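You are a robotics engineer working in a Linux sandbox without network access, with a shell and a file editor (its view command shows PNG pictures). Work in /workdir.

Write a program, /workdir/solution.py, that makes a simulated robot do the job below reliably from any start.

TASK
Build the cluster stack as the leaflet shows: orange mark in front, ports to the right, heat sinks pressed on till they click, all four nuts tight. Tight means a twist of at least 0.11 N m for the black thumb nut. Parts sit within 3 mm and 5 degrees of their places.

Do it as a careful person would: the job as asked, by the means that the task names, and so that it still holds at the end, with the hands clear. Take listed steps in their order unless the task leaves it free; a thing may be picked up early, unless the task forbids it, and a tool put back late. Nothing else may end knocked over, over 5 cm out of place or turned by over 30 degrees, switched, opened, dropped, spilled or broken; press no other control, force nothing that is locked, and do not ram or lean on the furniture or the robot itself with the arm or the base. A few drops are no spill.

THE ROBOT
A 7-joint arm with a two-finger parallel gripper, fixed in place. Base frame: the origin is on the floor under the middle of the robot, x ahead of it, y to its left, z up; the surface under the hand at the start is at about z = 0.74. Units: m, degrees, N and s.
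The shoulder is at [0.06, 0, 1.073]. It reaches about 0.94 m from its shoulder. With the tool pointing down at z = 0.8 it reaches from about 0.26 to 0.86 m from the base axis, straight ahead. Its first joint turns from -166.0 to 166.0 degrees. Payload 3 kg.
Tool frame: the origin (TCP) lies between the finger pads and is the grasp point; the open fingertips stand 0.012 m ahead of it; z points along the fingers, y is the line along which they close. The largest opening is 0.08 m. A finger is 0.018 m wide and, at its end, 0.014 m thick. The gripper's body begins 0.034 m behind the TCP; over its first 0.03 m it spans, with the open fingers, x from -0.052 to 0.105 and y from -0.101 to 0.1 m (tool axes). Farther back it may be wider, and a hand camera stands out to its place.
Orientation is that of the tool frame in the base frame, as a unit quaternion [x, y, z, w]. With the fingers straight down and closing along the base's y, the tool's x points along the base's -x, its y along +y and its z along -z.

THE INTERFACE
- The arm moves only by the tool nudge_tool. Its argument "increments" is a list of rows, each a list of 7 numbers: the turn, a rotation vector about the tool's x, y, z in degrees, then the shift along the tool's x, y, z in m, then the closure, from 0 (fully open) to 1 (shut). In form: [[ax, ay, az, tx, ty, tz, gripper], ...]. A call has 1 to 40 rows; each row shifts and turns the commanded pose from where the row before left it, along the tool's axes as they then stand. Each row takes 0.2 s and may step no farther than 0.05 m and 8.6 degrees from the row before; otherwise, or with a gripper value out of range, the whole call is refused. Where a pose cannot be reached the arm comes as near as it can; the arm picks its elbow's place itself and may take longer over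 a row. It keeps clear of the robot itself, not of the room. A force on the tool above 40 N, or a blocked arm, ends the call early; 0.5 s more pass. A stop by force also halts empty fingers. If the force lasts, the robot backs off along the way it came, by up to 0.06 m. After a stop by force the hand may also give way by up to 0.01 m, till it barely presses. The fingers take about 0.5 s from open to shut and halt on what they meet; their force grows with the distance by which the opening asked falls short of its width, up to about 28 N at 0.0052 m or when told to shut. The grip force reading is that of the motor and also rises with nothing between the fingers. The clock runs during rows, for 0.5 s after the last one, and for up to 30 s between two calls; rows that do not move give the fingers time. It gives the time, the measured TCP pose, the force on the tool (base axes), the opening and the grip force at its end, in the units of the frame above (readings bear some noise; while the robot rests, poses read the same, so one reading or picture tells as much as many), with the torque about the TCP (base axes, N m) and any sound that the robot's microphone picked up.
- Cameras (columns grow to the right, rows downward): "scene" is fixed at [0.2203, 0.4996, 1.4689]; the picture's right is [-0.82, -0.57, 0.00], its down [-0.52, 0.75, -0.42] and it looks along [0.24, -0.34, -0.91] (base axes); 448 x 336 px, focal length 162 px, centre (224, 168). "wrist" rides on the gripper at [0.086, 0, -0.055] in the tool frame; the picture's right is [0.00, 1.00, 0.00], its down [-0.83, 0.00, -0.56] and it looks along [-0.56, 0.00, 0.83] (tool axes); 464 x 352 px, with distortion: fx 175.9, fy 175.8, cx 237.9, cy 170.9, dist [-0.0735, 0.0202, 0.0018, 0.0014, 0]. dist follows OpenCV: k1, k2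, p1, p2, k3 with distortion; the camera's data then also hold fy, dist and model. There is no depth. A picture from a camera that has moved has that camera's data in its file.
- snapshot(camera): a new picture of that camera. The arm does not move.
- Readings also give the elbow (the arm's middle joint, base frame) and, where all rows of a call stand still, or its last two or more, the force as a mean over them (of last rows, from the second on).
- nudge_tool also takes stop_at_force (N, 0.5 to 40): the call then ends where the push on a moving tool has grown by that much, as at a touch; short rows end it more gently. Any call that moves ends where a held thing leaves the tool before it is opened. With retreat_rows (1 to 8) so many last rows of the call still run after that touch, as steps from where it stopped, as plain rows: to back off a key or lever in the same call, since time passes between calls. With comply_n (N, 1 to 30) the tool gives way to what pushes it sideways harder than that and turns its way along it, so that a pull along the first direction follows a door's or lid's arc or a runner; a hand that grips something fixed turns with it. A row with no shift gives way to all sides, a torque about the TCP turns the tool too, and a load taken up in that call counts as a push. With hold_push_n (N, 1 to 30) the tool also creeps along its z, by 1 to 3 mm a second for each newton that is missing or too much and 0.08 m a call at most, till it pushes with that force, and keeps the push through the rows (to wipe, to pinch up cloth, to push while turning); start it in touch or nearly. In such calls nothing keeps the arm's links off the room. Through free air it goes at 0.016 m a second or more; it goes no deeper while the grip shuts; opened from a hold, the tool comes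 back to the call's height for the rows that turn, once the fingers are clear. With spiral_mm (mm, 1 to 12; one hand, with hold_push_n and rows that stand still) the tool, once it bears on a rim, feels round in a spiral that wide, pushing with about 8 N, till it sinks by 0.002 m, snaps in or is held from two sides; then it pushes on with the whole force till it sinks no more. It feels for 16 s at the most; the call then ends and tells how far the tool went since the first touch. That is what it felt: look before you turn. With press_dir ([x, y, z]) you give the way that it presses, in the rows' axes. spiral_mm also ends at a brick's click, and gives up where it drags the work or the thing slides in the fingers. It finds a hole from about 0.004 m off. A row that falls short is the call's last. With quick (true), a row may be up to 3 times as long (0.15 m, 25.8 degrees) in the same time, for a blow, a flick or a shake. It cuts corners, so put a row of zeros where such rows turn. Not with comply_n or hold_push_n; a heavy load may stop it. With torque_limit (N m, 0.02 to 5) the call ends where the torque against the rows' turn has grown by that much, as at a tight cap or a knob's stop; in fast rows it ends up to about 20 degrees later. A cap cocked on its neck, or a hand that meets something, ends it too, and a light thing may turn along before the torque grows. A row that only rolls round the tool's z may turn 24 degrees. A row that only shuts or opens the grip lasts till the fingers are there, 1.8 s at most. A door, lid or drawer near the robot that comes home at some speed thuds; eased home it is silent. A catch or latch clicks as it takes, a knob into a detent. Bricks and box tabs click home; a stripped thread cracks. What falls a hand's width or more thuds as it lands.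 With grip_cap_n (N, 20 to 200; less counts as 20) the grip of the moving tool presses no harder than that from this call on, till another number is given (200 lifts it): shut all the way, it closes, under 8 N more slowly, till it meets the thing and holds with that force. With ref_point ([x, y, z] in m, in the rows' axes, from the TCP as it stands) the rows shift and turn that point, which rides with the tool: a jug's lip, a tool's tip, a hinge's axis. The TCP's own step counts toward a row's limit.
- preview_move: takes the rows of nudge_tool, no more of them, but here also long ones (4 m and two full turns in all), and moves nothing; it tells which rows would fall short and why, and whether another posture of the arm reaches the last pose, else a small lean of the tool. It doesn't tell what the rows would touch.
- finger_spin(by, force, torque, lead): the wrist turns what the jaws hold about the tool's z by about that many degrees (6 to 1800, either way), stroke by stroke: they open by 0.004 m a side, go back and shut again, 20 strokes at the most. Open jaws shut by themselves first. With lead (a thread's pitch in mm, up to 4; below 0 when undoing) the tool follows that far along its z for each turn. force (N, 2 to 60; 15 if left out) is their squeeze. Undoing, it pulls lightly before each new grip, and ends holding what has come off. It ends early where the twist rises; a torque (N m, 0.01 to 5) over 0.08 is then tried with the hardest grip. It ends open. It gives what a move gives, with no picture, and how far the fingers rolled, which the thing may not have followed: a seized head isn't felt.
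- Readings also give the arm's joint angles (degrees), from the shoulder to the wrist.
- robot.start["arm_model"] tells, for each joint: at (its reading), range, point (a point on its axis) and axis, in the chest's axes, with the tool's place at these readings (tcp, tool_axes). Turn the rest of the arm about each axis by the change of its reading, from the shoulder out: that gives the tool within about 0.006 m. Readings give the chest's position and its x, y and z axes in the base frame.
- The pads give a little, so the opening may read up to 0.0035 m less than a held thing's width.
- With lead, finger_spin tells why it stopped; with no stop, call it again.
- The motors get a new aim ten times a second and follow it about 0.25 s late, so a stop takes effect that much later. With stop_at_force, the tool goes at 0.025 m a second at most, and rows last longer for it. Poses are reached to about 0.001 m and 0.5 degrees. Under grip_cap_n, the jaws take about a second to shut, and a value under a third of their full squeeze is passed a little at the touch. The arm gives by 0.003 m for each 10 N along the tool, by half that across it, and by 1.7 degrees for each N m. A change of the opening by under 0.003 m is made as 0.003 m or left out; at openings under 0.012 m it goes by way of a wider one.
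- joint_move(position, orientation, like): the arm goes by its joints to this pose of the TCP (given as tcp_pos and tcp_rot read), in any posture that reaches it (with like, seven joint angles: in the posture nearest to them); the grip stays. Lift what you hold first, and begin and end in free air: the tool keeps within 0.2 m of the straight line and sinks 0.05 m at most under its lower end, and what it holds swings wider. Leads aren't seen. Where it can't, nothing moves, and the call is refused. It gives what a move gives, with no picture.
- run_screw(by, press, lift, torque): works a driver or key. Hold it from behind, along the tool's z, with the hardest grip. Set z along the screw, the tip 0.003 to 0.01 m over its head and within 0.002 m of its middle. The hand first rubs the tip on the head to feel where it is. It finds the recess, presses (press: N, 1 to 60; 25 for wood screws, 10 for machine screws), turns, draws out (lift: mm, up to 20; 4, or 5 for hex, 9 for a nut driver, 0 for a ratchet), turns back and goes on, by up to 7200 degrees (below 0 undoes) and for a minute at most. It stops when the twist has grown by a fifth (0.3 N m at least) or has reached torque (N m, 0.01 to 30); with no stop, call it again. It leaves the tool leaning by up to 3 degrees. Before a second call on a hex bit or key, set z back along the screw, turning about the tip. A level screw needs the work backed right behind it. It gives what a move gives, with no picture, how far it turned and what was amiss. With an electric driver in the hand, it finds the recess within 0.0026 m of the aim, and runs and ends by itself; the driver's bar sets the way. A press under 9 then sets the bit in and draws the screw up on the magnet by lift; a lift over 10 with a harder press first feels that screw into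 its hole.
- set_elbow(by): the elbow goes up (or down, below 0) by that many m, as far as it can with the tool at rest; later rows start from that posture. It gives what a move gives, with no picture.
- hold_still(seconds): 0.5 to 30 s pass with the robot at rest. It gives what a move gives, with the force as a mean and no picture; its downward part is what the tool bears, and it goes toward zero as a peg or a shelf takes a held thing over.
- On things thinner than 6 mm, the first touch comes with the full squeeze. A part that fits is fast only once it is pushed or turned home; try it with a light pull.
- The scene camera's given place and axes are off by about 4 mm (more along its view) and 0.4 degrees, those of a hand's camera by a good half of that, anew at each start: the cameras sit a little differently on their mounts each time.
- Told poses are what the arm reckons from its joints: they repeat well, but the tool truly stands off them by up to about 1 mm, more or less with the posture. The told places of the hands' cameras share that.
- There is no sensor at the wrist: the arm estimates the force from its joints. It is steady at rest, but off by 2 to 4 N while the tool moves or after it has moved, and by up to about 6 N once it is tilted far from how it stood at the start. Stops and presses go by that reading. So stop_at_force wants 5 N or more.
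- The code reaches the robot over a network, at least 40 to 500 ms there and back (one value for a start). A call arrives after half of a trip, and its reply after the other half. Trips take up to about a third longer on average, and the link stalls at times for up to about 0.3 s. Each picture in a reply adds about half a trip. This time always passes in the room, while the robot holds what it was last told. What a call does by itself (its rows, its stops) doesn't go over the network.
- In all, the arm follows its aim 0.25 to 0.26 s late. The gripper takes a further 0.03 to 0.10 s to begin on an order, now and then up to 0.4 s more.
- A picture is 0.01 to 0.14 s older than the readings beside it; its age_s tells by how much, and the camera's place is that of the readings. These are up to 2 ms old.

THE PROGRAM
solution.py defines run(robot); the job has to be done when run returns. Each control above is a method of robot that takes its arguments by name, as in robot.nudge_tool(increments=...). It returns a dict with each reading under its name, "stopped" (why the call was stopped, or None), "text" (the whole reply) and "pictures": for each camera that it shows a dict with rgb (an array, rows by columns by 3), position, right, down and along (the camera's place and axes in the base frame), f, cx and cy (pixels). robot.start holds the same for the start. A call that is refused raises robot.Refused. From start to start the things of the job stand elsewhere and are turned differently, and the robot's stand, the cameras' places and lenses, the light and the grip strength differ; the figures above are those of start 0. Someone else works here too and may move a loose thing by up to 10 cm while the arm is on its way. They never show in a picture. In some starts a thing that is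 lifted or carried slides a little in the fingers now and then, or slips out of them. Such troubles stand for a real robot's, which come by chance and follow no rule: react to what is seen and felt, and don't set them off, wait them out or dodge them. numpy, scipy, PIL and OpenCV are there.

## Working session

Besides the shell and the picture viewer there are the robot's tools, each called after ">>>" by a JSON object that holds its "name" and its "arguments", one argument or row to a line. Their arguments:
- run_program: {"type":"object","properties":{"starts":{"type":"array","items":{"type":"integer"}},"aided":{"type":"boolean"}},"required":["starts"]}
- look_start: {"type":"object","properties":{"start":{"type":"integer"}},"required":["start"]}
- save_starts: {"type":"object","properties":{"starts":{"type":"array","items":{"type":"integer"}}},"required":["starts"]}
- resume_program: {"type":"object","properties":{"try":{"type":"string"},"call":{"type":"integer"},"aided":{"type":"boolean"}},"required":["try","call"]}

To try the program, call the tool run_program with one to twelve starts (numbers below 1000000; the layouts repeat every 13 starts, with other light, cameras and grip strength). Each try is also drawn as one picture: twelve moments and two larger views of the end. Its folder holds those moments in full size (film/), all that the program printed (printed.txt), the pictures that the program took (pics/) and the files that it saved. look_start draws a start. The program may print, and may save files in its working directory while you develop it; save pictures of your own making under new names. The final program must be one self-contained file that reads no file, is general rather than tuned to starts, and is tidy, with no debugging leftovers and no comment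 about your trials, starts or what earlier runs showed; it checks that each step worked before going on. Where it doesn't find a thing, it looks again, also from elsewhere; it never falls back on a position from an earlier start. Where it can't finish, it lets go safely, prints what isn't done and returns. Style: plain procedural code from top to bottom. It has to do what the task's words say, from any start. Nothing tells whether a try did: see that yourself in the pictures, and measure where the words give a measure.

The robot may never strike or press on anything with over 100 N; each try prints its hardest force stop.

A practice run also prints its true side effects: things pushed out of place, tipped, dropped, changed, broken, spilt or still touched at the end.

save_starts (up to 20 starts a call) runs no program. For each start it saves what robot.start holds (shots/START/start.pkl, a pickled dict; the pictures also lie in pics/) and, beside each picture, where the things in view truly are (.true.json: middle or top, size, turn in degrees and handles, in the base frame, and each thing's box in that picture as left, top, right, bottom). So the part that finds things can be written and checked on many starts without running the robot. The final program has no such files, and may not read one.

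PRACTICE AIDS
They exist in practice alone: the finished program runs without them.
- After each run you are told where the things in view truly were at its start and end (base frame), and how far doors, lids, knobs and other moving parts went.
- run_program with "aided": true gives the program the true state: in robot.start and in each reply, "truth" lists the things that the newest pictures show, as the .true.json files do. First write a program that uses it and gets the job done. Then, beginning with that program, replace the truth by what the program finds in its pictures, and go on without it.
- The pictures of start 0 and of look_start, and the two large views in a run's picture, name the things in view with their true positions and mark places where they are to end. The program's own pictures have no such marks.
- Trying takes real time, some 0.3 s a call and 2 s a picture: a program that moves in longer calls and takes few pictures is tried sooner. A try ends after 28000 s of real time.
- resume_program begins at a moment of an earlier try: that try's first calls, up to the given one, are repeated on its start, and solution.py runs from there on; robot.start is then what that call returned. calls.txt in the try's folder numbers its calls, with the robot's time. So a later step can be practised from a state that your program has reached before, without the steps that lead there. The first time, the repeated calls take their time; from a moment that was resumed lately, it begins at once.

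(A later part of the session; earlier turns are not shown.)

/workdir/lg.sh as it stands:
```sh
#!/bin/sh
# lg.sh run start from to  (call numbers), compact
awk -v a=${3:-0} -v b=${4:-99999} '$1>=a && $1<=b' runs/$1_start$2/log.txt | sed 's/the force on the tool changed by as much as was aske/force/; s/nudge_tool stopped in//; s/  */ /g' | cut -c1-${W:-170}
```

>>> {"name": "run_program", "arguments": {
  "starts": [53,54,68,56,57,58,59,61,62,63,64,65],
  "aided": true
}}

```text
start 53: the program ran to its end; ended at 2005 s after 799 calls; force stops 0; side effects: none; picture: runs/030_start53/film.png
truly, at the start (base frame, m): cluster base middle [0.425, 0.535, 0.781], turned 131.0 degrees; green node board middle [0.605, 0.424, 0.764], turned 73.0 degrees; white spacer middle [0.256, 0.684, 0.751], turned 19.0 degrees; white spacer middle [0.358, 0.453, 0.751], turned -173.0 degrees; blue node board middle [0.239, 0.761, 0.749], turned 45.0 degrees; white spacer middle [0.108, 0.627, 0.751], turned 49.0 degrees; white spacer middle [0.288, 0.499, 0.751], turned 4.0 degrees; white spacer middle [0.258, 0.574, 0.751], turned -49.0 degrees; vented cover middle [0.524, 0.575, 0.758], turned -41.0 degrees; clip-on heat sink middle [0.559, 0.395, 0.747], turned 96.0 degrees; clip-on heat sink middle [0.617, 0.36, 0.747], turned 155.0 degrees; black thumb nut middle [0.393, 0.424, 0.745], turned -21.0 degrees; black thumb nut middle [0.358, 0.35, 0.745], turned -55.0 degrees; black thumb nut middle [0.398, 0.305, 0.745], turned 82.0 degrees; black thumb nut middle [0.494, 0.282, 0.745], turned -52.0 degrees
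truly, at the end (base frame, m): cluster base middle [0.419, 0.529, 0.781], turned -33.0 degrees; green node board middle [0.42, 0.528, 0.771], turned -33.0 degrees; white spacer middle [0.374, 0.532, 0.798], turned -123.0 degrees; white spacer middle [0.44, 0.489, 0.774], turned -132.0 degrees; blue node board middle [0.42, 0.529, 0.794], turned -33.0 degrees; white spacer middle [0.44, 0.49, 0.798], turned -154.0 degrees; white spacer middle [0.374, 0.532, 0.775], turned 39.0 degrees; vented cover middle [0.419, 0.529, 0.811], turned 147.0 degrees; clip-on heat sink middle [0.411, 0.532, 0.795], turned -33.0 degrees; black thumb nut middle [0.44, 0.49, 0.818], turned 150.0 degrees; black thumb nut middle [0.464, 0.527, 0.818], turned 133.0 degrees; black thumb nut middle [0.398, 0.569, 0.818], turned -79.0 degrees; black thumb nut middle [0.374, 0.532, 0.818], turned 153.0 degrees; board rest middle [0.524, 0.575, 0.748], turned -41.0 degrees; cluster leaflet middle [0.601, 0.747, 0.873], turned -52.0 degrees
truly, parts that move: kitchen scale tare button slides from 0 (shut) to 2 (open) mm: -0 at the start, -0 to -0 on the way, -0 at the end; charger lid turns from 0 (shut) to 110 (open) degrees: -0 at the start, -0 to -0 on the way, -0 at the end
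The stack is built and its nuts are tight.

start 54: the program ran to its end; ended at 2303 s after 904 calls; force stops 0; side effects: none; picture: runs/030_start54/film.png
truly, at the start (base frame, m): cluster base middle [0.369, 0.493, 0.781], turned -133.0 degrees; green node board middle [0.552, 0.361, 0.749], turned 76.0 degrees; white spacer middle [0.217, 0.724, 0.751], turned 63.0 degrees; white spacer middle [0.145, 0.669, 0.751], turned -139.0 degrees; white spacer middle [0.343, 0.664, 0.751], turned 111.0 degrees; white spacer middle [0.602, 0.5, 0.751], turned -52.0 degrees; blue node board middle [0.238, 0.57, 0.749], turned 114.0 degrees; white spacer middle [0.477, 0.464, 0.751], turned -100.0 degrees; white spacer middle [0.469, 0.601, 0.751], turned -9.0 degrees; vented cover middle [0.505, 0.663, 0.758], turned -44.0 degrees; clip-on heat sink middle [0.534, 0.482, 0.747], turned -57.0 degrees; clip-on heat sink middle [0.646, 0.459, 0.747], turned -75.0 degrees; black thumb nut middle [0.429, 0.57, 0.745], turned -23.0 degrees; black thumb nut middle [0.417, 0.355, 0.745], turned -25.0 degrees; black thumb nut middle [0.411, 0.427, 0.745], turned -43.0 degrees
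truly, at the end (base frame, m): cluster base middle [0.367, 0.487, 0.781], turned -34.0 degrees; green node board middle [0.367, 0.487, 0.771], turned -34.0 degrees; white spacer middle [0.387, 0.447, 0.798], turned 170.0 degrees; white spacer middle [0.387, 0.447, 0.775], turned -133.0 degrees; white spacer middle [0.322, 0.49, 0.798], turned 64.0 degrees; blue node board middle [0.368, 0.486, 0.794], turned -34.0 degrees; vented cover middle [0.367, 0.487, 0.811], turned -34.0 degrees; clip-on heat sink middle [0.359, 0.489, 0.795], turned 56.0 degrees; black thumb nut middle [0.347, 0.527, 0.818], turned -131.0 degrees; black thumb nut middle [0.411, 0.483, 0.818], turned 79.0 degrees; black thumb nut middle [0.322, 0.49, 0.818], turned -52.0 degrees; black thumb nut middle [0.387, 0.447, 0.818], turned 33.0 degrees; board rest middle [0.505, 0.663, 0.748], turned -44.0 degrees; cluster leaflet middle [0.561, 0.818, 0.873], turned -45.0 degrees
truly, parts that move: charger lid turns from 0 (shut) to 110 (open) degrees: -0 at the start, -0 to -0 on the way, -0 at the end; kitchen scale tare button slides from 0 (shut) to 2 (open) mm: -0 at the start, -0 to -0 on the way, -0 at the end
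The stack is built and its nuts are tight.

start 68: the program ran to its end; ended at 2079 s after 785 calls; force stops 0; side effects: none; picture: runs/030_start68/film.png
truly, at the start (base frame, m): cluster base middle [0.726, 0.013, 0.781], turned 78.0 degrees; green node board middle [0.882, -0.201, 0.757], turned -74.0 degrees; white spacer middle [0.621, 0.233, 0.751], turned 29.0 degrees; white spacer middle [0.576, 0.048, 0.751], turned 153.0 degrees; white spacer middle [0.652, 0.255, 0.751], turned -105.0 degrees; white spacer middle [0.652, -0.096, 0.751], turned 60.0 degrees; blue node board middle [0.741, -0.166, 0.749], turned -113.0 degrees; white spacer middle [0.62, -0.11, 0.751], turned -155.0 degrees; white spacer middle [0.841, 0.183, 0.751], turned -75.0 degrees; white spacer middle [0.665, 0.15, 0.751], turned 107.0 degrees; vented cover middle [0.894, -0.045, 0.758], turned -79.0 degrees; clip-on heat sink middle [0.796, -0.113, 0.747], turned -120.0 degrees; black thumb nut middle [0.636, -0.033, 0.745], turned -93.0 degrees; black thumb nut middle [0.704, -0.134, 0.745], turned -15.0 degrees; black thumb nut middle [0.745, -0.229, 0.745], turned -62.0 degrees; black thumb nut middle [0.653, -0.214, 0.745], turned -88.0 degrees
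truly, at the end (base frame, m): cluster base middle [0.724, 0.014, 0.781], turned -86.0 degrees; green node board middle [0.724, 0.013, 0.771], turned -85.0 degrees; blue node board middle [0.724, 0.013, 0.794], turned -86.0 degrees; white spacer middle [0.705, -0.026, 0.798], turned 114.0 degrees; white spacer middle [0.7, 0.052, 0.798], turned 149.0 degrees; vented cover middle [0.724, 0.014, 0.811], turned 93.0 degrees; clip-on heat sink middle [0.721, 0.022, 0.795], turned -86.0 degrees; black thumb nut middle [0.749, -0.023, 0.818], turned 55.0 degrees; black thumb nut middle [0.699, 0.051, 0.818], turned 155.0 degrees; black thumb nut middle [0.705, -0.027, 0.818], turned 146.0 degrees; black thumb nut middle [0.743, 0.054, 0.818], turned 121.0 degrees; board rest middle [0.894, -0.045, 0.748], turned -79.0 degrees; cluster leaflet middle [1.094, 0.09, 0.873], turned -94.0 degrees
truly, parts that move: kitchen scale tare button slides from 0 (shut) to 2 (open) mm: -0 at the start, -0 to -0 on the way, -0 at the end
The stack is built and its nuts are tight.

start 56: the program ran to its end; ended at 2385 s after 912 calls; force stops 0; side effects: none; picture: runs/030_start56/film.png
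truly, at the start (base frame, m): cluster base middle [0.663, 0.104, 0.781], turned -100.0 degrees; green node board middle [0.709, -0.189, 0.749], turned 173.0 degrees; white spacer middle [0.746, 0.152, 0.751], turned -53.0 degrees; white spacer middle [0.671, 0.212, 0.751], turned 170.0 degrees; white spacer middle [0.783, -0.053, 0.751], turned 106.0 degrees; blue node board middle [0.921, -0.096, 0.768], turned 65.0 degrees; white spacer middle [0.779, 0.12, 0.751], turned 172.0 degrees; white spacer middle [0.789, 0.16, 0.751], turned -28.0 degrees; white spacer middle [0.747, 0.255, 0.751], turned 152.0 degrees; vented cover middle [0.907, 0.013, 0.758], turned -81.0 degrees; clip-on heat sink middle [0.826, -0.041, 0.747], turned -165.0 degrees; clip-on heat sink middle [0.814, -0.18, 0.747], turned -127.0 degrees; black thumb nut middle [0.619, -0.004, 0.745], turned 109.0 degrees; black thumb nut middle [0.709, -0.008, 0.745], turned -72.0 degrees; black thumb nut middle [0.634, -0.06, 0.745], turned -112.0 degrees; black thumb nut middle [0.621, -0.199, 0.745], turned -75.0 degrees
truly, at the end (base frame, m): cluster base middle [0.662, 0.103, 0.781], turned -82.0 degrees; green node board middle [0.663, 0.103, 0.771], turned -82.0 degrees; white spacer middle [0.647, 0.062, 0.775], turned 145.0 degrees; white spacer middle [0.647, 0.062, 0.798], turned 142.0 degrees; blue node board middle [0.662, 0.102, 0.794], turned -82.0 degrees; white spacer middle [0.635, 0.139, 0.798], turned -157.0 degrees; vented cover middle [0.663, 0.104, 0.811], turned -82.0 degrees; clip-on heat sink middle [0.659, 0.111, 0.795], turned -172.0 degrees; black thumb nut middle [0.69, 0.068, 0.819], turned 124.0 degrees; black thumb nut middle [0.679, 0.145, 0.818], turned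 -2.0 degrees; black thumb nut middle [0.635, 0.139, 0.818], turned 94.0 degrees; black thumb nut middle [0.646, 0.062, 0.818], turned -52.0 degrees; board rest middle [0.914, 0.013, 0.748], turned -81.0 degrees
truly, parts that move: kitchen scale tare button slides from 0 (shut) to 2 (open) mm: -0 at the start, -0 to -0 on the way, -0 at the end
The stack is built and its nuts are tight.

start 57: the program ran to its end; ended at 2546 s after 1270 calls; force stops 0; side effects: none; picture: runs/030_start57/film.png
truly, at the start (base frame, m): cluster base middle [0.667, 0.281, 0.781], turned 37.0 degrees; green node board middle [0.757, 0.132, 0.755], turned 38.0 degrees; white spacer middle [0.468, 0.517, 0.751], turned -49.0 degrees; white spacer middle [0.347, 0.424, 0.751], turned 99.0 degrees; white spacer middle [0.459, 0.327, 0.751], turned 4.0 degrees; white spacer middle [0.586, 0.398, 0.751], turned -152.0 degrees; blue node board middle [0.725, 0.453, 0.765], turned -50.0 degrees; white spacer middle [0.596, 0.214, 0.751], turned -4.0 degrees; white spacer middle [0.536, 0.485, 0.751], turned 145.0 degrees; white spacer middle [0.474, 0.405, 0.751], turned -1.0 degrees; white spacer middle [0.583, 0.331, 0.751], turned 39.0 degrees; vented cover middle [0.808, 0.355, 0.758], turned -50.0 degrees; clip-on heat sink middle [0.755, 0.24, 0.747], turned -34.0 degrees; clip-on heat sink middle [0.852, 0.216, 0.747], turned -72.0 degrees; black thumb nut middle [0.681, 0.176, 0.745], turned -45.0 degrees; black thumb nut middle [0.612, 0.171, 0.745], turned -25.0 degrees
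truly, at the end (base frame, m): cluster base middle [0.66, 0.279, 0.781], turned -64.0 degrees; green node board middle [0.66, 0.278, 0.771], turned -64.0 degrees; white spacer middle [0.657, 0.234, 0.798], turned 85.0 degrees; white spacer middle [0.658, 0.235, 0.775], turned 115.0 degrees; blue node board middle [0.661, 0.279, 0.794], turned -64.0 degrees; white spacer middle [0.623, 0.305, 0.798], turned 26.0 degrees; vented cover middle [0.66, 0.279, 0.811], turned 116.0 degrees; clip-on heat sink middle [0.655, 0.286, 0.795], turned 116.0 degrees; black thumb nut middle [0.623, 0.304, 0.818], turned 163.0 degrees; black thumb nut middle [0.697, 0.253, 0.818], turned -126.0 degrees; black thumb nut middle [0.663, 0.323, 0.818], turned -144.0 degrees; black thumb nut middle [0.657, 0.234, 0.818], turned -170.0 degrees; board rest middle [0.808, 0.355, 0.748], turned -50.0 degrees; cluster leaflet middle [0.924, 0.495, 0.873], turned -43.0 degrees
truly, parts that move: kitchen scale tare button slides from 0 (shut) to 2 (open) mm: -0 at the start, -0 to -0 on the way, -0 at the end
The stack is built and its nuts are tight.

start 58: the program ran to its end; ended at 2173 s after 991 calls; force stops 0; side effects: none; picture: runs/030_start58/film.png
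truly, at the start (base frame, m): cluster base middle [0.397, 0.406, 0.781], turned 151.0 degrees; green node board middle [0.614, 0.415, 0.758], turned 87.0 degrees; white spacer middle [0.516, 0.482, 0.751], turned -162.0 degrees; white spacer middle [0.279, 0.332, 0.751], turned -114.0 degrees; white spacer middle [0.206, 0.605, 0.751], turned 36.0 degrees; white spacer middle [0.403, 0.502, 0.751], turned -138.0 degrees; blue node board middle [0.35, 0.627, 0.765], turned -142.0 degrees; white spacer middle [0.453, 0.546, 0.751], turned 121.0 degrees; white spacer middle [0.407, 0.537, 0.751], turned -27.0 degrees; white spacer middle [0.311, 0.504, 0.751], turned -77.0 degrees; white spacer middle [0.525, 0.57, 0.751], turned -52.0 degrees; vented cover middle [0.454, 0.618, 0.758], turned 1.0 degrees; clip-on heat sink middle [0.599, 0.552, 0.747], turned 11.0 degrees; clip-on heat sink middle [0.67, 0.537, 0.747], turned -147.0 degrees; black thumb nut middle [0.598, 0.483, 0.745], turned 19.0 degrees; black thumb nut middle [0.681, 0.392, 0.745], turned -25.0 degrees
truly, at the end (base frame, m): cluster base middle [0.393, 0.402, 0.781], turned -41.0 degrees; green node board middle [0.393, 0.402, 0.771], turned -41.0 degrees; white spacer middle [0.35, 0.411, 0.798], turned 30.0 degrees; blue node board middle [0.394, 0.401, 0.794], turned -41.0 degrees; white spacer middle [0.407, 0.36, 0.775], turned 122.0 degrees; white spacer middle [0.408, 0.36, 0.798], turned 127.0 degrees; vented cover middle [0.393, 0.403, 0.811], turned -41.0 degrees; clip-on heat sink middle [0.385, 0.406, 0.795], turned 48.0 degrees; black thumb nut middle [0.437, 0.393, 0.818], turned -167.0 degrees; black thumb nut middle [0.35, 0.412, 0.818], turned 147.0 degrees; black thumb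 nut middle [0.379, 0.445, 0.818], turned 144.0 degrees; black thumb nut middle [0.408, 0.36, 0.818], turned 74.0 degrees; board rest middle [0.454, 0.618, 0.748], turned 1.0 degrees
truly, parts that move: kitchen scale tare button slides from 0 (shut) to 2 (open) mm: -0 at the start, -0 to -0 on the way, -0 at the end
The stack is built and its nuts are tight.

start 59: the program ran to its end; ended at 1895 s after 778 calls; force stops 0; side effects: none; picture: runs/030_start59/film.png
truly, at the start (base frame, m): cluster base middle [0.415, 0.299, 0.781], turned 132.0 degrees; green node board middle [0.678, 0.279, 0.763], turned 31.0 degrees; white spacer middle [0.358, 0.441, 0.751], turned -74.0 degrees; white spacer middle [0.541, 0.476, 0.751], turned 17.0 degrees; white spacer middle [0.604, 0.402, 0.751], turned 32.0 degrees; white spacer middle [0.486, 0.441, 0.751], turned -68.0 degrees; blue node board middle [0.758, 0.398, 0.76], turned 126.0 degrees; white spacer middle [0.496, 0.503, 0.751], turned 6.0 degrees; white spacer middle [0.676, 0.509, 0.751], turned 11.0 degrees; white spacer middle [0.47, 0.374, 0.751], turned -25.0 degrees; vented cover middle [0.598, 0.508, 0.758], turned -41.0 degrees; clip-on heat sink middle [0.721, 0.248, 0.747], turned -36.0 degrees; black thumb nut middle [0.567, 0.31, 0.745], turned -59.0 degrees; black thumb nut middle [0.527, 0.206, 0.745], turned -35.0 degrees; black thumb nut middle [0.604, 0.135, 0.745], turned -72.0 degrees; black thumb nut middle [0.562, 0.181, 0.745], turned -48.0 degrees
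truly, at the end (base frame, m): cluster base middle [0.412, 0.293, 0.781], turned -52.0 degrees; green node board middle [0.412, 0.292, 0.771], turned -52.0 degrees; blue node board middle [0.412, 0.292, 0.794], turned -52.0 degrees; white spacer middle [0.418, 0.248, 0.775], turned -175.0 degrees; white spacer middle [0.419, 0.248, 0.798], turned -11.0 degrees; white spacer middle [0.37, 0.31, 0.798], turned -151.0 degrees; vented cover middle [0.412, 0.293, 0.811], turned 128.0 degrees; clip-on heat sink middle [0.405, 0.298, 0.795], turned 128.0 degrees; black thumb nut middle [0.453, 0.276, 0.818], turned 132.0 degrees; black thumb nut middle [0.418, 0.249, 0.818], turned -180.0 degrees; black thumb nut middle [0.37, 0.31, 0.818], turned 110.0 degrees; black thumb nut middle [0.405, 0.337, 0.818], turned 117.0 degrees; board rest middle [0.598, 0.508, 0.748], turned -41.0 degrees
truly, parts that move: kitchen scale tare button slides from 0 (shut) to 2 (open) mm: -0 at the start, -0 to -0 on the way, -0 at the end
The stack is built and its nuts are tight.

start 61: the program ran to its end; ended at 2020 s after 897 calls; force stops 0; side effects: none; picture: runs/030_start61/film.png
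truly, at the start (base frame, m): cluster base middle [0.438, 0.512, 0.781], turned -115.0 degrees; green node board middle [0.6, 0.327, 0.754], turned 79.0 degrees; white spacer middle [0.354, 0.576, 0.751], turned -13.0 degrees; white spacer middle [0.282, 0.704, 0.751], turned -72.0 degrees; white spacer middle [0.3, 0.543, 0.751], turned 76.0 degrees; white spacer middle [0.636, 0.604, 0.751], turned 157.0 degrees; blue node board middle [0.446, 0.712, 0.765], turned -48.0 degrees; white spacer middle [0.222, 0.647, 0.751], turned 75.0 degrees; white spacer middle [0.559, 0.507, 0.751], turned 159.0 degrees; white spacer middle [0.25, 0.732, 0.751], turned 89.0 degrees; vented cover middle [0.533, 0.617, 0.758], turned -48.0 degrees; clip-on heat sink middle [0.543, 0.43, 0.747], turned -56.0 degrees; clip-on heat sink middle [0.637, 0.413, 0.747], turned -177.0 degrees; black thumb nut middle [0.457, 0.361, 0.745], turned -28.0 degrees; black thumb nut middle [0.494, 0.381, 0.745], turned -57.0 degrees; black thumb nut middle [0.465, 0.314, 0.745], turned -27.0 degrees
truly, at the end (base frame, m): cluster base middle [0.437, 0.51, 0.781], turned -37.0 degrees; green node board middle [0.438, 0.51, 0.771], turned -38.0 degrees; white spacer middle [0.393, 0.516, 0.798], turned -89.0 degrees; blue node board middle [0.438, 0.51, 0.794], turned -37.0 degrees; white spacer middle [0.454, 0.469, 0.775], turned 178.0 degrees; white spacer middle [0.455, 0.469, 0.798], turned -133.0 degrees; vented cover middle [0.437, 0.511, 0.811], turned -37.0 degrees; clip-on heat sink middle [0.429, 0.514, 0.795], turned -37.0 degrees; black thumb nut middle [0.393, 0.516, 0.818], turned 58.0 degrees; black thumb nut middle [0.455, 0.469, 0.818], turned 26.0 degrees; black thumb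 nut middle [0.481, 0.504, 0.818], turned 52.0 degrees; black thumb nut middle [0.419, 0.551, 0.818], turned 17.0 degrees; board rest middle [0.533, 0.617, 0.748], turned -48.0 degrees; cluster leaflet middle [0.735, 0.735, 0.873], turned -37.0 degrees
truly, parts that move: charger lid turns from 0 (shut) to 110 (open) degrees: -0 at the start, -0 to -0 on the way, -0 at the end; kitchen scale tare button slides from 0 (shut) to 2 (open) mm: -0 at the start, -0 to -0 on the way, -0 at the end
The stack is built and its nuts are tight.

start 62: the program ran to its end; ended at 2523 s after 1042 calls; force stops 0; side effects: none; picture: runs/030_start62/film.png
truly, at the start (base frame, m): cluster base middle [0.37, 0.413, 0.781], turned 107.0 degrees; green node board middle [0.707, 0.617, 0.757], turned -129.0 degrees; white spacer middle [0.361, 0.56, 0.751], turned -97.0 degrees; white spacer middle [0.279, 0.487, 0.751], turned 156.0 degrees; white spacer middle [0.563, 0.511, 0.751], turned -61.0 degrees; white spacer middle [0.177, 0.453, 0.751], turned -149.0 degrees; blue node board middle [0.268, 0.641, 0.762], turned 147.0 degrees; white spacer middle [0.27, 0.357, 0.751], turned 152.0 degrees; white spacer middle [0.262, 0.562, 0.751], turned 15.0 degrees; white spacer middle [0.203, 0.485, 0.751], turned -170.0 degrees; white spacer middle [0.482, 0.574, 0.751], turned 84.0 degrees; vented cover middle [0.443, 0.636, 0.758], turned 3.0 degrees; clip-on heat sink middle [0.629, 0.488, 0.747], turned 29.0 degrees; clip-on heat sink middle [0.676, 0.569, 0.747], turned 14.0 degrees; black thumb nut middle [0.49, 0.458, 0.745], turned 37.0 degrees; black thumb nut middle [0.513, 0.361, 0.745], turned 34.0 degrees
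truly, at the end (base frame, m): cluster base middle [0.366, 0.406, 0.781], turned -34.0 degrees; green node board middle [0.366, 0.406, 0.771], turned -34.0 degrees; white spacer middle [0.386, 0.366, 0.798], turned 143.0 degrees; white spacer middle [0.322, 0.41, 0.775], turned 67.0 degrees; blue node board middle [0.367, 0.406, 0.794], turned -34.0 degrees; white spacer middle [0.386, 0.366, 0.775], turned -4.0 degrees; white spacer middle [0.322, 0.41, 0.798], turned -56.0 degrees; vented cover middle [0.366, 0.407, 0.811], turned -35.0 degrees; clip-on heat sink middle [0.359, 0.41, 0.795], turned 146.0 degrees; black thumb nut middle [0.322, 0.41, 0.818], turned -124.0 degrees; black thumb nut middle [0.346, 0.447, 0.818], turned -140.0 degrees; black thumb nut middle [0.386, 0.366, 0.818], turned 79.0 degrees; black thumb nut middle [0.411, 0.403, 0.818], turned -119.0 degrees; board rest middle [0.443, 0.636, 0.748], turned 3.0 degrees
truly, parts that move: kitchen scale tare button slides from 0 (shut) to 2 (open) mm: -0 at the start, -0 to -0 on the way, -0 at the end
The stack is built and its nuts are tight.

start 63: the program ran to its end; ended at 2482 s after 883 calls; force stops 0; side effects: none; picture: runs/030_start63/film.png
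truly, at the start (base frame, m): cluster base middle [0.404, 0.556, 0.781], turned -47.0 degrees; green node board middle [0.636, 0.4, 0.76], turned -146.0 degrees; white spacer middle [0.436, 0.426, 0.751], turned -59.0 degrees; white spacer middle [0.368, 0.413, 0.751], turned -174.0 degrees; white spacer middle [0.505, 0.559, 0.751], turned -92.0 degrees; blue node board middle [0.275, 0.592, 0.749], turned -135.0 degrees; white spacer middle [0.485, 0.472, 0.751], turned 120.0 degrees; white spacer middle [0.373, 0.473, 0.751], turned 78.0 degrees; vented cover middle [0.531, 0.675, 0.758], turned -39.0 degrees; clip-on heat sink middle [0.487, 0.608, 0.747], turned -15.0 degrees; clip-on heat sink middle [0.614, 0.423, 0.747], turned -76.0 degrees; black thumb nut middle [0.554, 0.466, 0.745], turned -13.0 degrees; black thumb nut middle [0.406, 0.384, 0.745], turned -81.0 degrees; black thumb nut middle [0.541, 0.514, 0.745], turned -45.0 degrees; black thumb nut middle [0.563, 0.32, 0.745], turned 7.0 degrees
truly, at the end (base frame, m): cluster base middle [0.4, 0.552, 0.781], turned -34.0 degrees; green node board middle [0.401, 0.552, 0.771], turned -34.0 degrees; white spacer middle [0.355, 0.556, 0.798], turned -72.0 degrees; white spacer middle [0.355, 0.556, 0.775], turned 7.0 degrees; blue node board middle [0.401, 0.552, 0.794], turned -34.0 degrees; white spacer middle [0.42, 0.512, 0.775], turned 116.0 degrees; white spacer middle [0.42, 0.512, 0.798], turned 50.0 degrees; vented cover middle [0.4, 0.552, 0.811], turned -33.0 degrees; clip-on heat sink middle [0.392, 0.556, 0.795], turned -124.0 degrees; black thumb nut middle [0.445, 0.549, 0.818], turned -2.0 degrees; black thumb nut middle [0.42, 0.512, 0.818], turned -75.0 degrees; black thumb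 nut middle [0.355, 0.556, 0.818], turned -1.0 degrees; black thumb nut middle [0.38, 0.592, 0.818], turned 25.0 degrees; board rest middle [0.531, 0.675, 0.748], turned -39.0 degrees; cluster leaflet middle [0.612, 0.864, 0.873], turned -51.0 degrees
truly, parts that move: charger lid turns from 0 (shut) to 110 (open) degrees: -0 at the start, -0 to -0 on the way, -0 at the end; kitchen scale tare button slides from 0 (shut) to 2 (open) mm: -0 at the start, -0 to -0 on the way, -0 at the end
The stack is built and its nuts are tight.

start 64: the program ran to its end; ended at 2306 s after 1107 calls; force stops 0; side effects: none; picture: runs/030_start64/film.png
truly, at the start (base frame, m): cluster base middle [0.462, 0.484, 0.781], turned -63.0 degrees; green node board middle [0.684, 0.436, 0.769], turned 27.0 degrees; white spacer middle [0.322, 0.481, 0.751], turned -53.0 degrees; white spacer middle [0.32, 0.601, 0.751], turned -176.0 degrees; white spacer middle [0.388, 0.372, 0.751], turned 127.0 degrees; white spacer middle [0.242, 0.552, 0.751], turned 44.0 degrees; blue node board middle [0.34, 0.751, 0.752], turned -67.0 degrees; white spacer middle [0.316, 0.531, 0.751], turned 7.0 degrees; white spacer middle [0.305, 0.57, 0.751], turned 128.0 degrees; white spacer middle [0.358, 0.401, 0.751], turned 29.0 degrees; white spacer middle [0.279, 0.48, 0.751], turned -65.0 degrees; vented cover middle [0.506, 0.613, 0.758], turned -40.0 degrees; clip-on heat sink middle [0.539, 0.368, 0.747], turned -73.0 degrees; clip-on heat sink middle [0.675, 0.446, 0.747], turned -66.0 degrees; black thumb nut middle [0.561, 0.436, 0.745], turned 21.0 degrees; black thumb nut middle [0.487, 0.332, 0.745], turned 26.0 degrees
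truly, at the end (base frame, m): cluster base middle [0.463, 0.483, 0.781], turned -42.0 degrees; green node board middle [0.463, 0.483, 0.771], turned -42.0 degrees; white spacer middle [0.478, 0.441, 0.798], turned -17.0 degrees; blue node board middle [0.463, 0.482, 0.794], turned -42.0 degrees; vented cover middle [0.463, 0.483, 0.811], turned -42.0 degrees; clip-on heat sink middle [0.455, 0.486, 0.795], turned -42.0 degrees; black thumb nut middle [0.448, 0.525, 0.818], turned -121.0 degrees; black thumb nut middle [0.419, 0.492, 0.818], turned 55.0 degrees; black thumb nut middle [0.477, 0.441, 0.819], turned 29.0 degrees; black thumb nut middle [0.507, 0.473, 0.818], turned -36.0 degrees; board rest middle [0.506, 0.613, 0.748], turned -40.0 degrees; cluster leaflet middle [0.592, 0.772, 0.873], turned -49.0 degrees
truly, parts that move: kitchen scale tare button slides from 0 (shut) to 2 (open) mm: -0 at the start, -0 to -0 on the way, -0 at the end; charger lid turns from 0 (shut) to 110 (open) degrees: -0 at the start, -0 to -0 on the way, -0 at the end
The stack is built and its nuts are tight.

start 65: the program ran to its end; ended at 2083 s after 852 calls; force stops 0; side effects: none; picture: runs/030_start65/film.png
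truly, at the start (base frame, m): cluster base middle [0.344, 0.427, 0.781], turned 120.0 degrees; green node board middle [0.473, 0.31, 0.749], turned -74.0 degrees; white spacer middle [0.293, 0.634, 0.751], turned 78.0 degrees; white spacer middle [0.391, 0.565, 0.751], turned 43.0 degrees; blue node board middle [0.481, 0.644, 0.765], turned 133.0 degrees; white spacer middle [0.22, 0.511, 0.751], turned -76.0 degrees; white spacer middle [0.245, 0.665, 0.751], turned -21.0 degrees; white spacer middle [0.469, 0.522, 0.751], turned -88.0 degrees; vented cover middle [0.572, 0.569, 0.758], turned -45.0 degrees; clip-on heat sink middle [0.526, 0.398, 0.747], turned -125.0 degrees; clip-on heat sink middle [0.627, 0.423, 0.747], turned 119.0 degrees; black thumb nut middle [0.516, 0.475, 0.745], turned 66.0 degrees; black thumb nut middle [0.569, 0.371, 0.745], turned -71.0 degrees; black thumb nut middle [0.515, 0.309, 0.745], turned -71.0 degrees; black thumb nut middle [0.505, 0.208, 0.745], turned -29.0 degrees
truly, at the end (base frame, m): cluster base middle [0.341, 0.418, 0.781], turned -33.0 degrees; green node board middle [0.342, 0.418, 0.771], turned -33.0 degrees; white spacer middle [0.362, 0.379, 0.798], turned 97.0 degrees; blue node board middle [0.343, 0.418, 0.794], turned -33.0 degrees; white spacer middle [0.296, 0.421, 0.798], turned -166.0 degrees; white spacer middle [0.362, 0.379, 0.775], turned 108.0 degrees; vented cover middle [0.341, 0.419, 0.811], turned 147.0 degrees; clip-on heat sink middle [0.334, 0.421, 0.795], turned -33.0 degrees; black thumb nut middle [0.321, 0.458, 0.818], turned -86.0 degrees; black thumb nut middle [0.297, 0.421, 0.818], turned 151.0 degrees; black thumb nut middle [0.386, 0.416, 0.818], turned 160.0 degrees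; black thumb nut middle [0.362, 0.379, 0.818], turned -165.0 degrees; board rest middle [0.572, 0.569, 0.748], turned -45.0 degrees
truly, parts that move: kitchen scale tare button slides from 0 (shut) to 2 (open) mm: -0 at the start, -0 to -0 on the way, -0 at the end; charger lid turns from 0 (shut) to 110 (open) degrees: -0 at the start, -0 to -0 on the way, -0 at the end
The stack is built and its nuts are tight.
```

```bash
cd /workdir; rm -rf src_v2; cp -r src src_v2; for s in 53 54 68 56 57 58 59 61 62 63 64 65; do echo "== $s"; grep -E "MISHAP|drag|end real|held thing|put_aside|search v|press_on_top.*False|press -> False|thud|feel_grip|REACH" runs/030_start$s/log.txt | sed 's/  */ /g' | cut -c1-120 ; done | head -150
```

```text
== 53
 242 436 MISHAP it is not to be seen where it was v102
 606 1348 search v247 nut
 799 2004 end real 3100 cpu 66 mem 208
== 54
 551 845 ! nudge_tool stopped in row 2: the held thing left the tool; the commanded pose is F [-0.3, -0.7, 0.0] w 0.0 at
 551 846 MISHAP it slipped out of the fingers v222
 565 869 MISHAP it is not on its seat v228
 649 1192 put_aside v260 
 709 1480 put_aside v282 
 904 2303 end real 3721 cpu 71 mem 195
== 68
 74 149 put_aside v35 
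 785 2078 end real 3062 cpu 52 mem 194
== 56
 100 221 MISHAP it has been moved v50
 117 252 put_aside v57 
 354 705 put_aside v148 
 583 1111 drag v238 cover [906.8 13.9 756.2] y98.5 t0.1 s1.96
 584 1111 plan_drag -> [-44. 0. 0.] [886.1 13.9 771.8] lean 15
 602 1152 drag v242 cover [869.4 11.9 748.9] y-81.5 t17.5 s1.91
 603 1152 plan_drag -> [-44. 0. 0.] [866.6 14.1 766. ] lean 15
 712 1735 search v281 nut
 912 2385 end real 3203 cpu 93 mem 209
== 57
 184 294 feel_grip v80 
 197 315 feel_grip v86 
 206 324 feel_grip v90 
 214 331 feel_grip v94 
 453 721 feel_grip v189 
 470 745 feel_grip v197 
 573 884 feel_grip v241 
 590 908 feel_grip v249 
 688 1044 MISHAP it is not on its seat v291
 706 1081 put_aside v298 
 745 1133 feel_grip v313 
 762 1156 feel_grip v321 
 838 1262 MISHAP it is not on its seat v351
 948 1430 MISHAP it does not go on v396
 950 1433 put_aside v396 
1036 1720 MISHAP it is not on its seat v430
1270 2546 end real 3931 cpu 119 mem 195
== 58
 76 128 put_aside v37 
 97 162 put_aside v45 
 124 211 put_aside v54 
 148 242 ! nudge_tool stopped in row 5: the held thing left the tool; the commanded pose is F [0.7, 0.1, -1.9] w 0.0 at 
 148 244 MISHAP it slipped out of the fingers v63
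 163 268 MISHAP it is not on its seat v69
 588 879 ! nudge_tool stopped in row 6: the held thing left the tool; the commanded pose is F [0.2, -0.3, -0.4] w 0.0 at
 588 880 MISHAP it slipped out of the fingers v240
 602 904 MISHAP it is not on its seat v246
 622 931 put_aside v254 
 851 1772 put_aside v342 
 991 2173 end real 3279 cpu 61 mem 193
== 59
 279 481 put_aside v115 
 778 1895 end real 2878 cpu 48 mem 193
== 61
 112 195 put_aside v50 
 424 704 feel_grip v169 
 549 878 put_aside v219 
 647 1021 feel_grip v259 
 897 2020 end real 2963 cpu 51 mem 196
== 62
 74 144 put_aside v36 
 360 637 put_aside v146 
 482 833 feel_grip v192 
 497 858 feel_grip v199 
 540 925 feel_grip v218 
 692 1361 put_aside v275 
 714 1405 put_aside v282 
 768 1660 put_aside v301 
 793 1712 put_aside v310 
 820 1759 put_aside v320 
 843 1807 put_aside v328 
 867 1850 MISHAP it lies badly in the hand v337
 869 1854 put_aside v337 
1042 2523 end real 3570 cpu 99 mem 190
== 63
 110 239 ! nudge_tool stopped in row 6: the held thing left the tool; the commanded pose is F [-0.8, -1.4, -1.0] w 0.0 a
 110 241 MISHAP it slipped out of the fingers v49
 125 271 MISHAP it is not on its seat v55
 351 724 ! nudge_tool stopped in row 6: the held thing left the tool; the commanded pose is F [0.4, 0.8, 0.4] w 0.0 at [
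 351 726 MISHAP it slipped out of the fingers v144
 368 762 MISHAP it is not on its seat v150
 670 1683 ! nudge_tool stopped in row 6: the held thing left the tool; the commanded pose is F [-1.1, -0.2, 1.0] w 0.0 a
 670 1685 MISHAP it slipped out of the fingers v269
 685 1717 MISHAP it is not on its seat v275
 717 1977 search v286 nut
 883 2482 end real 3358 cpu 63 mem 210
== 64
 76 133 put_aside v37 
 299 483 feel_grip v126 
 320 508 feel_grip v136 
 328 515 feel_grip v140 
 334 521 feel_grip v143 
 347 542 feel_grip v149 
 395 622 search v168 sink
 524 805 feel_grip v222 
 541 831 feel_grip v230 
 552 844 feel_grip v235 
 587 897 feel_grip v250 
 610 925 feel_grip v261 
 622 934 feel_grip v267 
 669 1014 MISHAP it is not on its seat v287
 677 1034 MISHAP it is not to be seen where it was v290
 714 1087 put_aside v305 
 960 1942 MISHAP it lies badly in the hand v404
 962 1946 put_aside v404 
1059 2234 MISHAP a nut is missing v437
1088 2278 MISHAP a nut is missing v447
1107 2306 end real 3457 cpu 84 mem 200
== 65
 80 133 put_aside v39 
 232 366 feel_grip v97 
 692 1646 search v281 nut
 852 2083 end real 3391 cpu 51 mem 208
```

```bash
cd /workdir && W=150 sh lg.sh 030 57 160 225 | grep -vE "preview|recover" | cut -c1-150; echo ...; W=150 sh lg.sh 030 57 655 700 | grep -vE "preview|recover" | cut -c1-170;  echo ...; W=150 sh lg.sh 030 57 815 950 | grep -vE "preview|recover|fit_stack" | cut -c1-150 | head -50
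```

```text
 161 267 fit_stack -> v69 n3 [-1.1 0.4 -0.1] y0.0 t0.0 0.91
 161 267 locate -> spacer [595.8 212.7 740.3] y0.0 t0.0 s1.63
 161 267 plan_grasp -> grasp w12 slant0 lean0 lead7.5 r0 k0 gap9.7 reach218 c0.0
 171 281 grip v73 moved 0.30 sup 0.76 [ 0.5 0.1 25. ] lean 0.1
 173 284 grip v74 moved 0.20 sup 0.67 [ 0.5 0.1 25. ] lean 0.1
 173 284 fit_stack -> v74 n1 [ 0.9 0.1 -0.1] y-0.3 t0.0 0.92
 175 286 grip v75 moved 0.29 sup 0.63 [ 0.5 0.1 25. ] lean 0.1
 177 287 grip v76 moved 4.84 sup 0.80 [-2.6 0.1 27.7] lean 2.1
 181 290 grip v78 moved 0.11 sup 0.67 [-2.6 0.1 27.7] lean 2.1
 183 292 line_up -> v80
 184 292 ! row 7: force F [-0.5, -1.3, 0.7] w 0.0108 at [681.3 317.9 847.1] q7 -18.2 Tz -0.08 -0.03
 184 294 feel_grip v80 
 192 307 fit_stack -> v83 n3 [-0.3 -0. 0.1] y-0.1 t0.0 0.83
 192 307 grip v83 moved 2.74 sup 0.80 [-1.8 0.2 27.3] lean 3.3
 194 311 fit_stack -> v84 n1 [ 0.5 -0.3 0. ] y-0.1 t0.0 0.81
 196 312 line_up -> v86
 197 312 ! row 9: force F [0.7, -1.3, -0.1] w 0.0108 at [680.9 320.3 846.6] q7 19.0 Tz 0.03 0.03
 197 315 feel_grip v86 
 201 319 grip v87 moved 2.18 sup 0.78 [-2.2 0.2 27.4] lean 3.6
 201 319 fit_stack -> v87 n1 [ 0.9 0.1 -0.1] y-0.2 t0.0 0.91
 205 322 line_up -> v90
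 206 322 ! row 9: force F [0.2, -2.6, -0.3] w 0.0108 at [682.3 317.2 846.8] q7 -19.4 Tz -0.06 -0.03
 206 324 feel_grip v90 
 209 326 fit_stack -> v91 n1 [ 0.7 0.1 -0.1] y-0.0 t0.0 0.92
 213 328 line_up -> v94
 214 328 ! row 7: force F [1.8, -2.2, -0.8] w 0.0108 at [682.3 320.9 846.7] q7 -18.5 Tz 0.0 -0.17
 214 331 feel_grip v94 
 222 344 fit_stack -> v97 n3 [0. 0.1 0. ] y0.2 t0.0 0.82
 224 348 fit_stack -> v98 n1 [ 0.7 -0.1 -0.1] y-0.0 t0.0 0.91
...
 656 998 grip v277 moved 0.10 sup 0.70 [-7. 0.3 29.1] lean 1.1
 660 1000 line_up -> v280
 661 1000 ! row 10: the force on the tool changed by as much as was ask F [-0.4, -3.6, -1.0] w 0.0111 at [704.9 280.4 846.8] q7 -26.2 Tz -0.04 -0.1
 662 1003 ! row 6: force F [0.5, -2.9, -0.4] w 0.0111 at [704.9 280.3 846.8] q7 -26.2 Tz -0.1 -0.18
 663 1005 ! row 6: force F [0.3, -2.8, -0.3] w 0.0111 at [704.6 280.7 846.8] q7 -26.2 Tz -0.18 -0.16
 665 1008 grip v280 moved 3.54 sup 0.82 [-10.5 0.4 28.9] lean 7.8
 665 1008 fit_stack -> v280 n1 [ 0.6 0. -0. ] y-0.2 t0.0 0.91
 667 1010 grip v281 moved 7.65 sup 0.76 [-12.9 0.4 32.7] lean 1.6
 673 1014 line_up -> v285
 682 1034 fit_stack -> v287 n3 [-0. -0.1 -0. ] y-0.1 t0.0 0.78
 682 1034 fit_seated -> v287 spacer None 0.43
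 682 1034 find_astray v288 STRAY spacer [710.6 286.7 791.8] y-21.1 t0.2 s2.00 |true d[-7.6 -9.8 -4.8] t0 y-70.0
 688 1044 fit_stack -> v290 n3 [0.1 0. 0. ] y0.2 t0.0 0.77
 688 1044 detect_strays -> v288-290 STRAY spacer [701.9 276.5 787.4] y64.5 t0.0 s1.68 |true d[ 1.1 0.5 -0.4] t0 y-70.0
 688 1044 find_astray -> STRAY spacer [701.9 276.5 787.4] y64.5 t0.0 s1.68 |true d[ 1.1 0.5 -0.4] t0 y-70.0
 688 1044 MISHAP it is not on its seat v291
 689 1047 install v291 spacer [ 39. -22. 47.2] real 1250
 695 1058 fit_stack -> v293 n3 [-0.3 -0.4 0.1] y0.2 t0.0 0.75
 695 1058 detect_strays -> v291-293 STRAY spacer [702.3 276.2 787.2] y59.8 t0.0 s1.50 |true d[ 0.7 0.8 -0.2] t0 y-70.0
 695 1058 locate -> STRAY spacer [702.3 276.2 787.2] y59.8 t0.0 s1.50 |true d[ 0.7 0.8 -0.2] t0 y-70.0
 696 1058 plan_grasp -> grasp w12 slant25 lean25 lead7.5 r0 k0 gap1.3 reach154 c4.2
...
 816 1224 line_up -> v343
 817 1224 ! row 9: force F [0.2, -3.7, 0.5] w 0.0109 at [704.1 281.5 846.9] q7 -28.0 Tz -0.22 -0.25
 818 1227 ! row 5: force F [-0.1, -3.6, 0.8] w 0.011 at [704.1 281.5 846.8] q7 -28.0 Tz -0.25 -0.24
 819 1229 ! row 7: force F [-0.2, -3.3, 1.8] w 0.011 at [704.1 281.5 846.8] q7 -27.9 Tz -0.24 -0.22
 823 1233 line_up -> v345
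 832 1252 fit_seated -> v347 spacer None 0.43
 832 1252 find_astray v348 STRAY spacer [706.8 284.1 792.4] y-11.1 t0.3 s2.00 |true d[-3.8 -3.1 -5.4] t0 y-141.0
 838 1262 detect_strays -> v348-350 STRAY spacer [702. 280. 787.2] y141.3 t0.0 s1.48 |true d[ 1. 1. -0.2] t0 y-141.0
 838 1262 find_astray -> STRAY spacer [702. 280. 787.2] y141.3 t0.0 s1.48 |true d[ 1. 1. -0.2] t0 y-141.0
 838 1262 MISHAP it is not on its seat v351
 839 1269 install v351 spacer [ 39. -22. 47.2] real 1573
 845 1280 detect_strays -> v351-353 STRAY spacer [702.3 279.9 787.1] y103.6 t0.0 s1.55 |true d[ 0.7 1.1 -0.1] t0 y-141.0
 845 1280 locate -> STRAY spacer [702.3 279.9 787.1] y103.6 t0.0 s1.55 |true d[ 0.7 1.1 -0.1] t0 y-141.0
 845 1280 plan_grasp -> grasp w12 slant0 lean0 lead7.5 r0 k0 gap1.2 reach102 c0.0
 855 1299 grip v357 moved 3.57 sup 0.89 [ 0.8 0.1 28.2] lean 2.7
 861 1305 line_up -> v361
 870 1324 fit_seated -> v363 spacer [-0.3 -0.3 -0.9] y0.0 t0.0 0.75
 870 1324 install v364 cover [ 0. 0. 69.2] real 1662
 876 1334 locate -> cover [808. 353.3 756.3] y-49.9 t0.1 s1.88
 878 1334 plan_grasp -> grasp w58 slant16 lean16 lead6.5 r13 k0 gap7.8 reach5 c11.8
 888 1349 grip v370 moved 1.54 sup 0.80 [-42.5 -0.4 1. ] lean 15.9
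 890 1353 grip v371 moved 1.12 sup 0.85 [-43. -0.4 1.5] lean 15.5
 892 1355 line_up -> v373
 893 1355 ! row 9: force F [-0.7, -3.6, 0.6] w 0.0566 at [628.3 252.7 828.1] q7 -1.7 Tz -0.04 -0.03
 900 1371 grip v375 moved 0.70 sup 0.92 [-43.4 -0.4 1.8] lean 15.3
 904 1377 line_up -> v378
 905 1377 ! row 8: force F [-1.6, -3.7, 0.3] w 0.0566 at [628.4 252.5 828. ] q7 -2.8 Tz -0.02 -0.07
 909 1382 line_up -> v380
 910 1382 ! row 8: force F [-1.0, -3.8, -0.7] w 0.0566 at [628.9 252. 828.3] q7 -2.8 Tz -0.15 -0.13
 918 1390 line_up -> v384
 919 1390 ! row 8: force F [-0.5, -3.2, 0.6] w 0.0566 at [628. 252.3 828.2] q7 -2.7 Tz -0.17 -0.13
 930 1412 line_up -> v389
 931 1412 ! row 8: force F [-0.8, -4.4, 0.4] w 0.0566 at [628.7 251.7 828.1] q7 -3.5 Tz -0.07 -0.14
 933 1415 grip v389 moved 0.53 sup 0.93 [-43.6 -0.3 2. ] lean 15.4
 939 1419 line_up -> v393
 940 1419 ! row 8: force F [-1.0, -3.3, 0.9] w 0.0566 at [628.4 252.6 827.9] q7 -3.0 Tz -0.03 0.01
 946 1426 line_up -> v396
 947 1426 ! row 9: force F [0.4, -3.7, 1.0] w 0.0566 at [627.8 251.6 828.1] q7 -3.1 Tz -0.1 -0.17
 948 1430 MISHAP it does not go on v396
 950 1433 put_aside v396 
```

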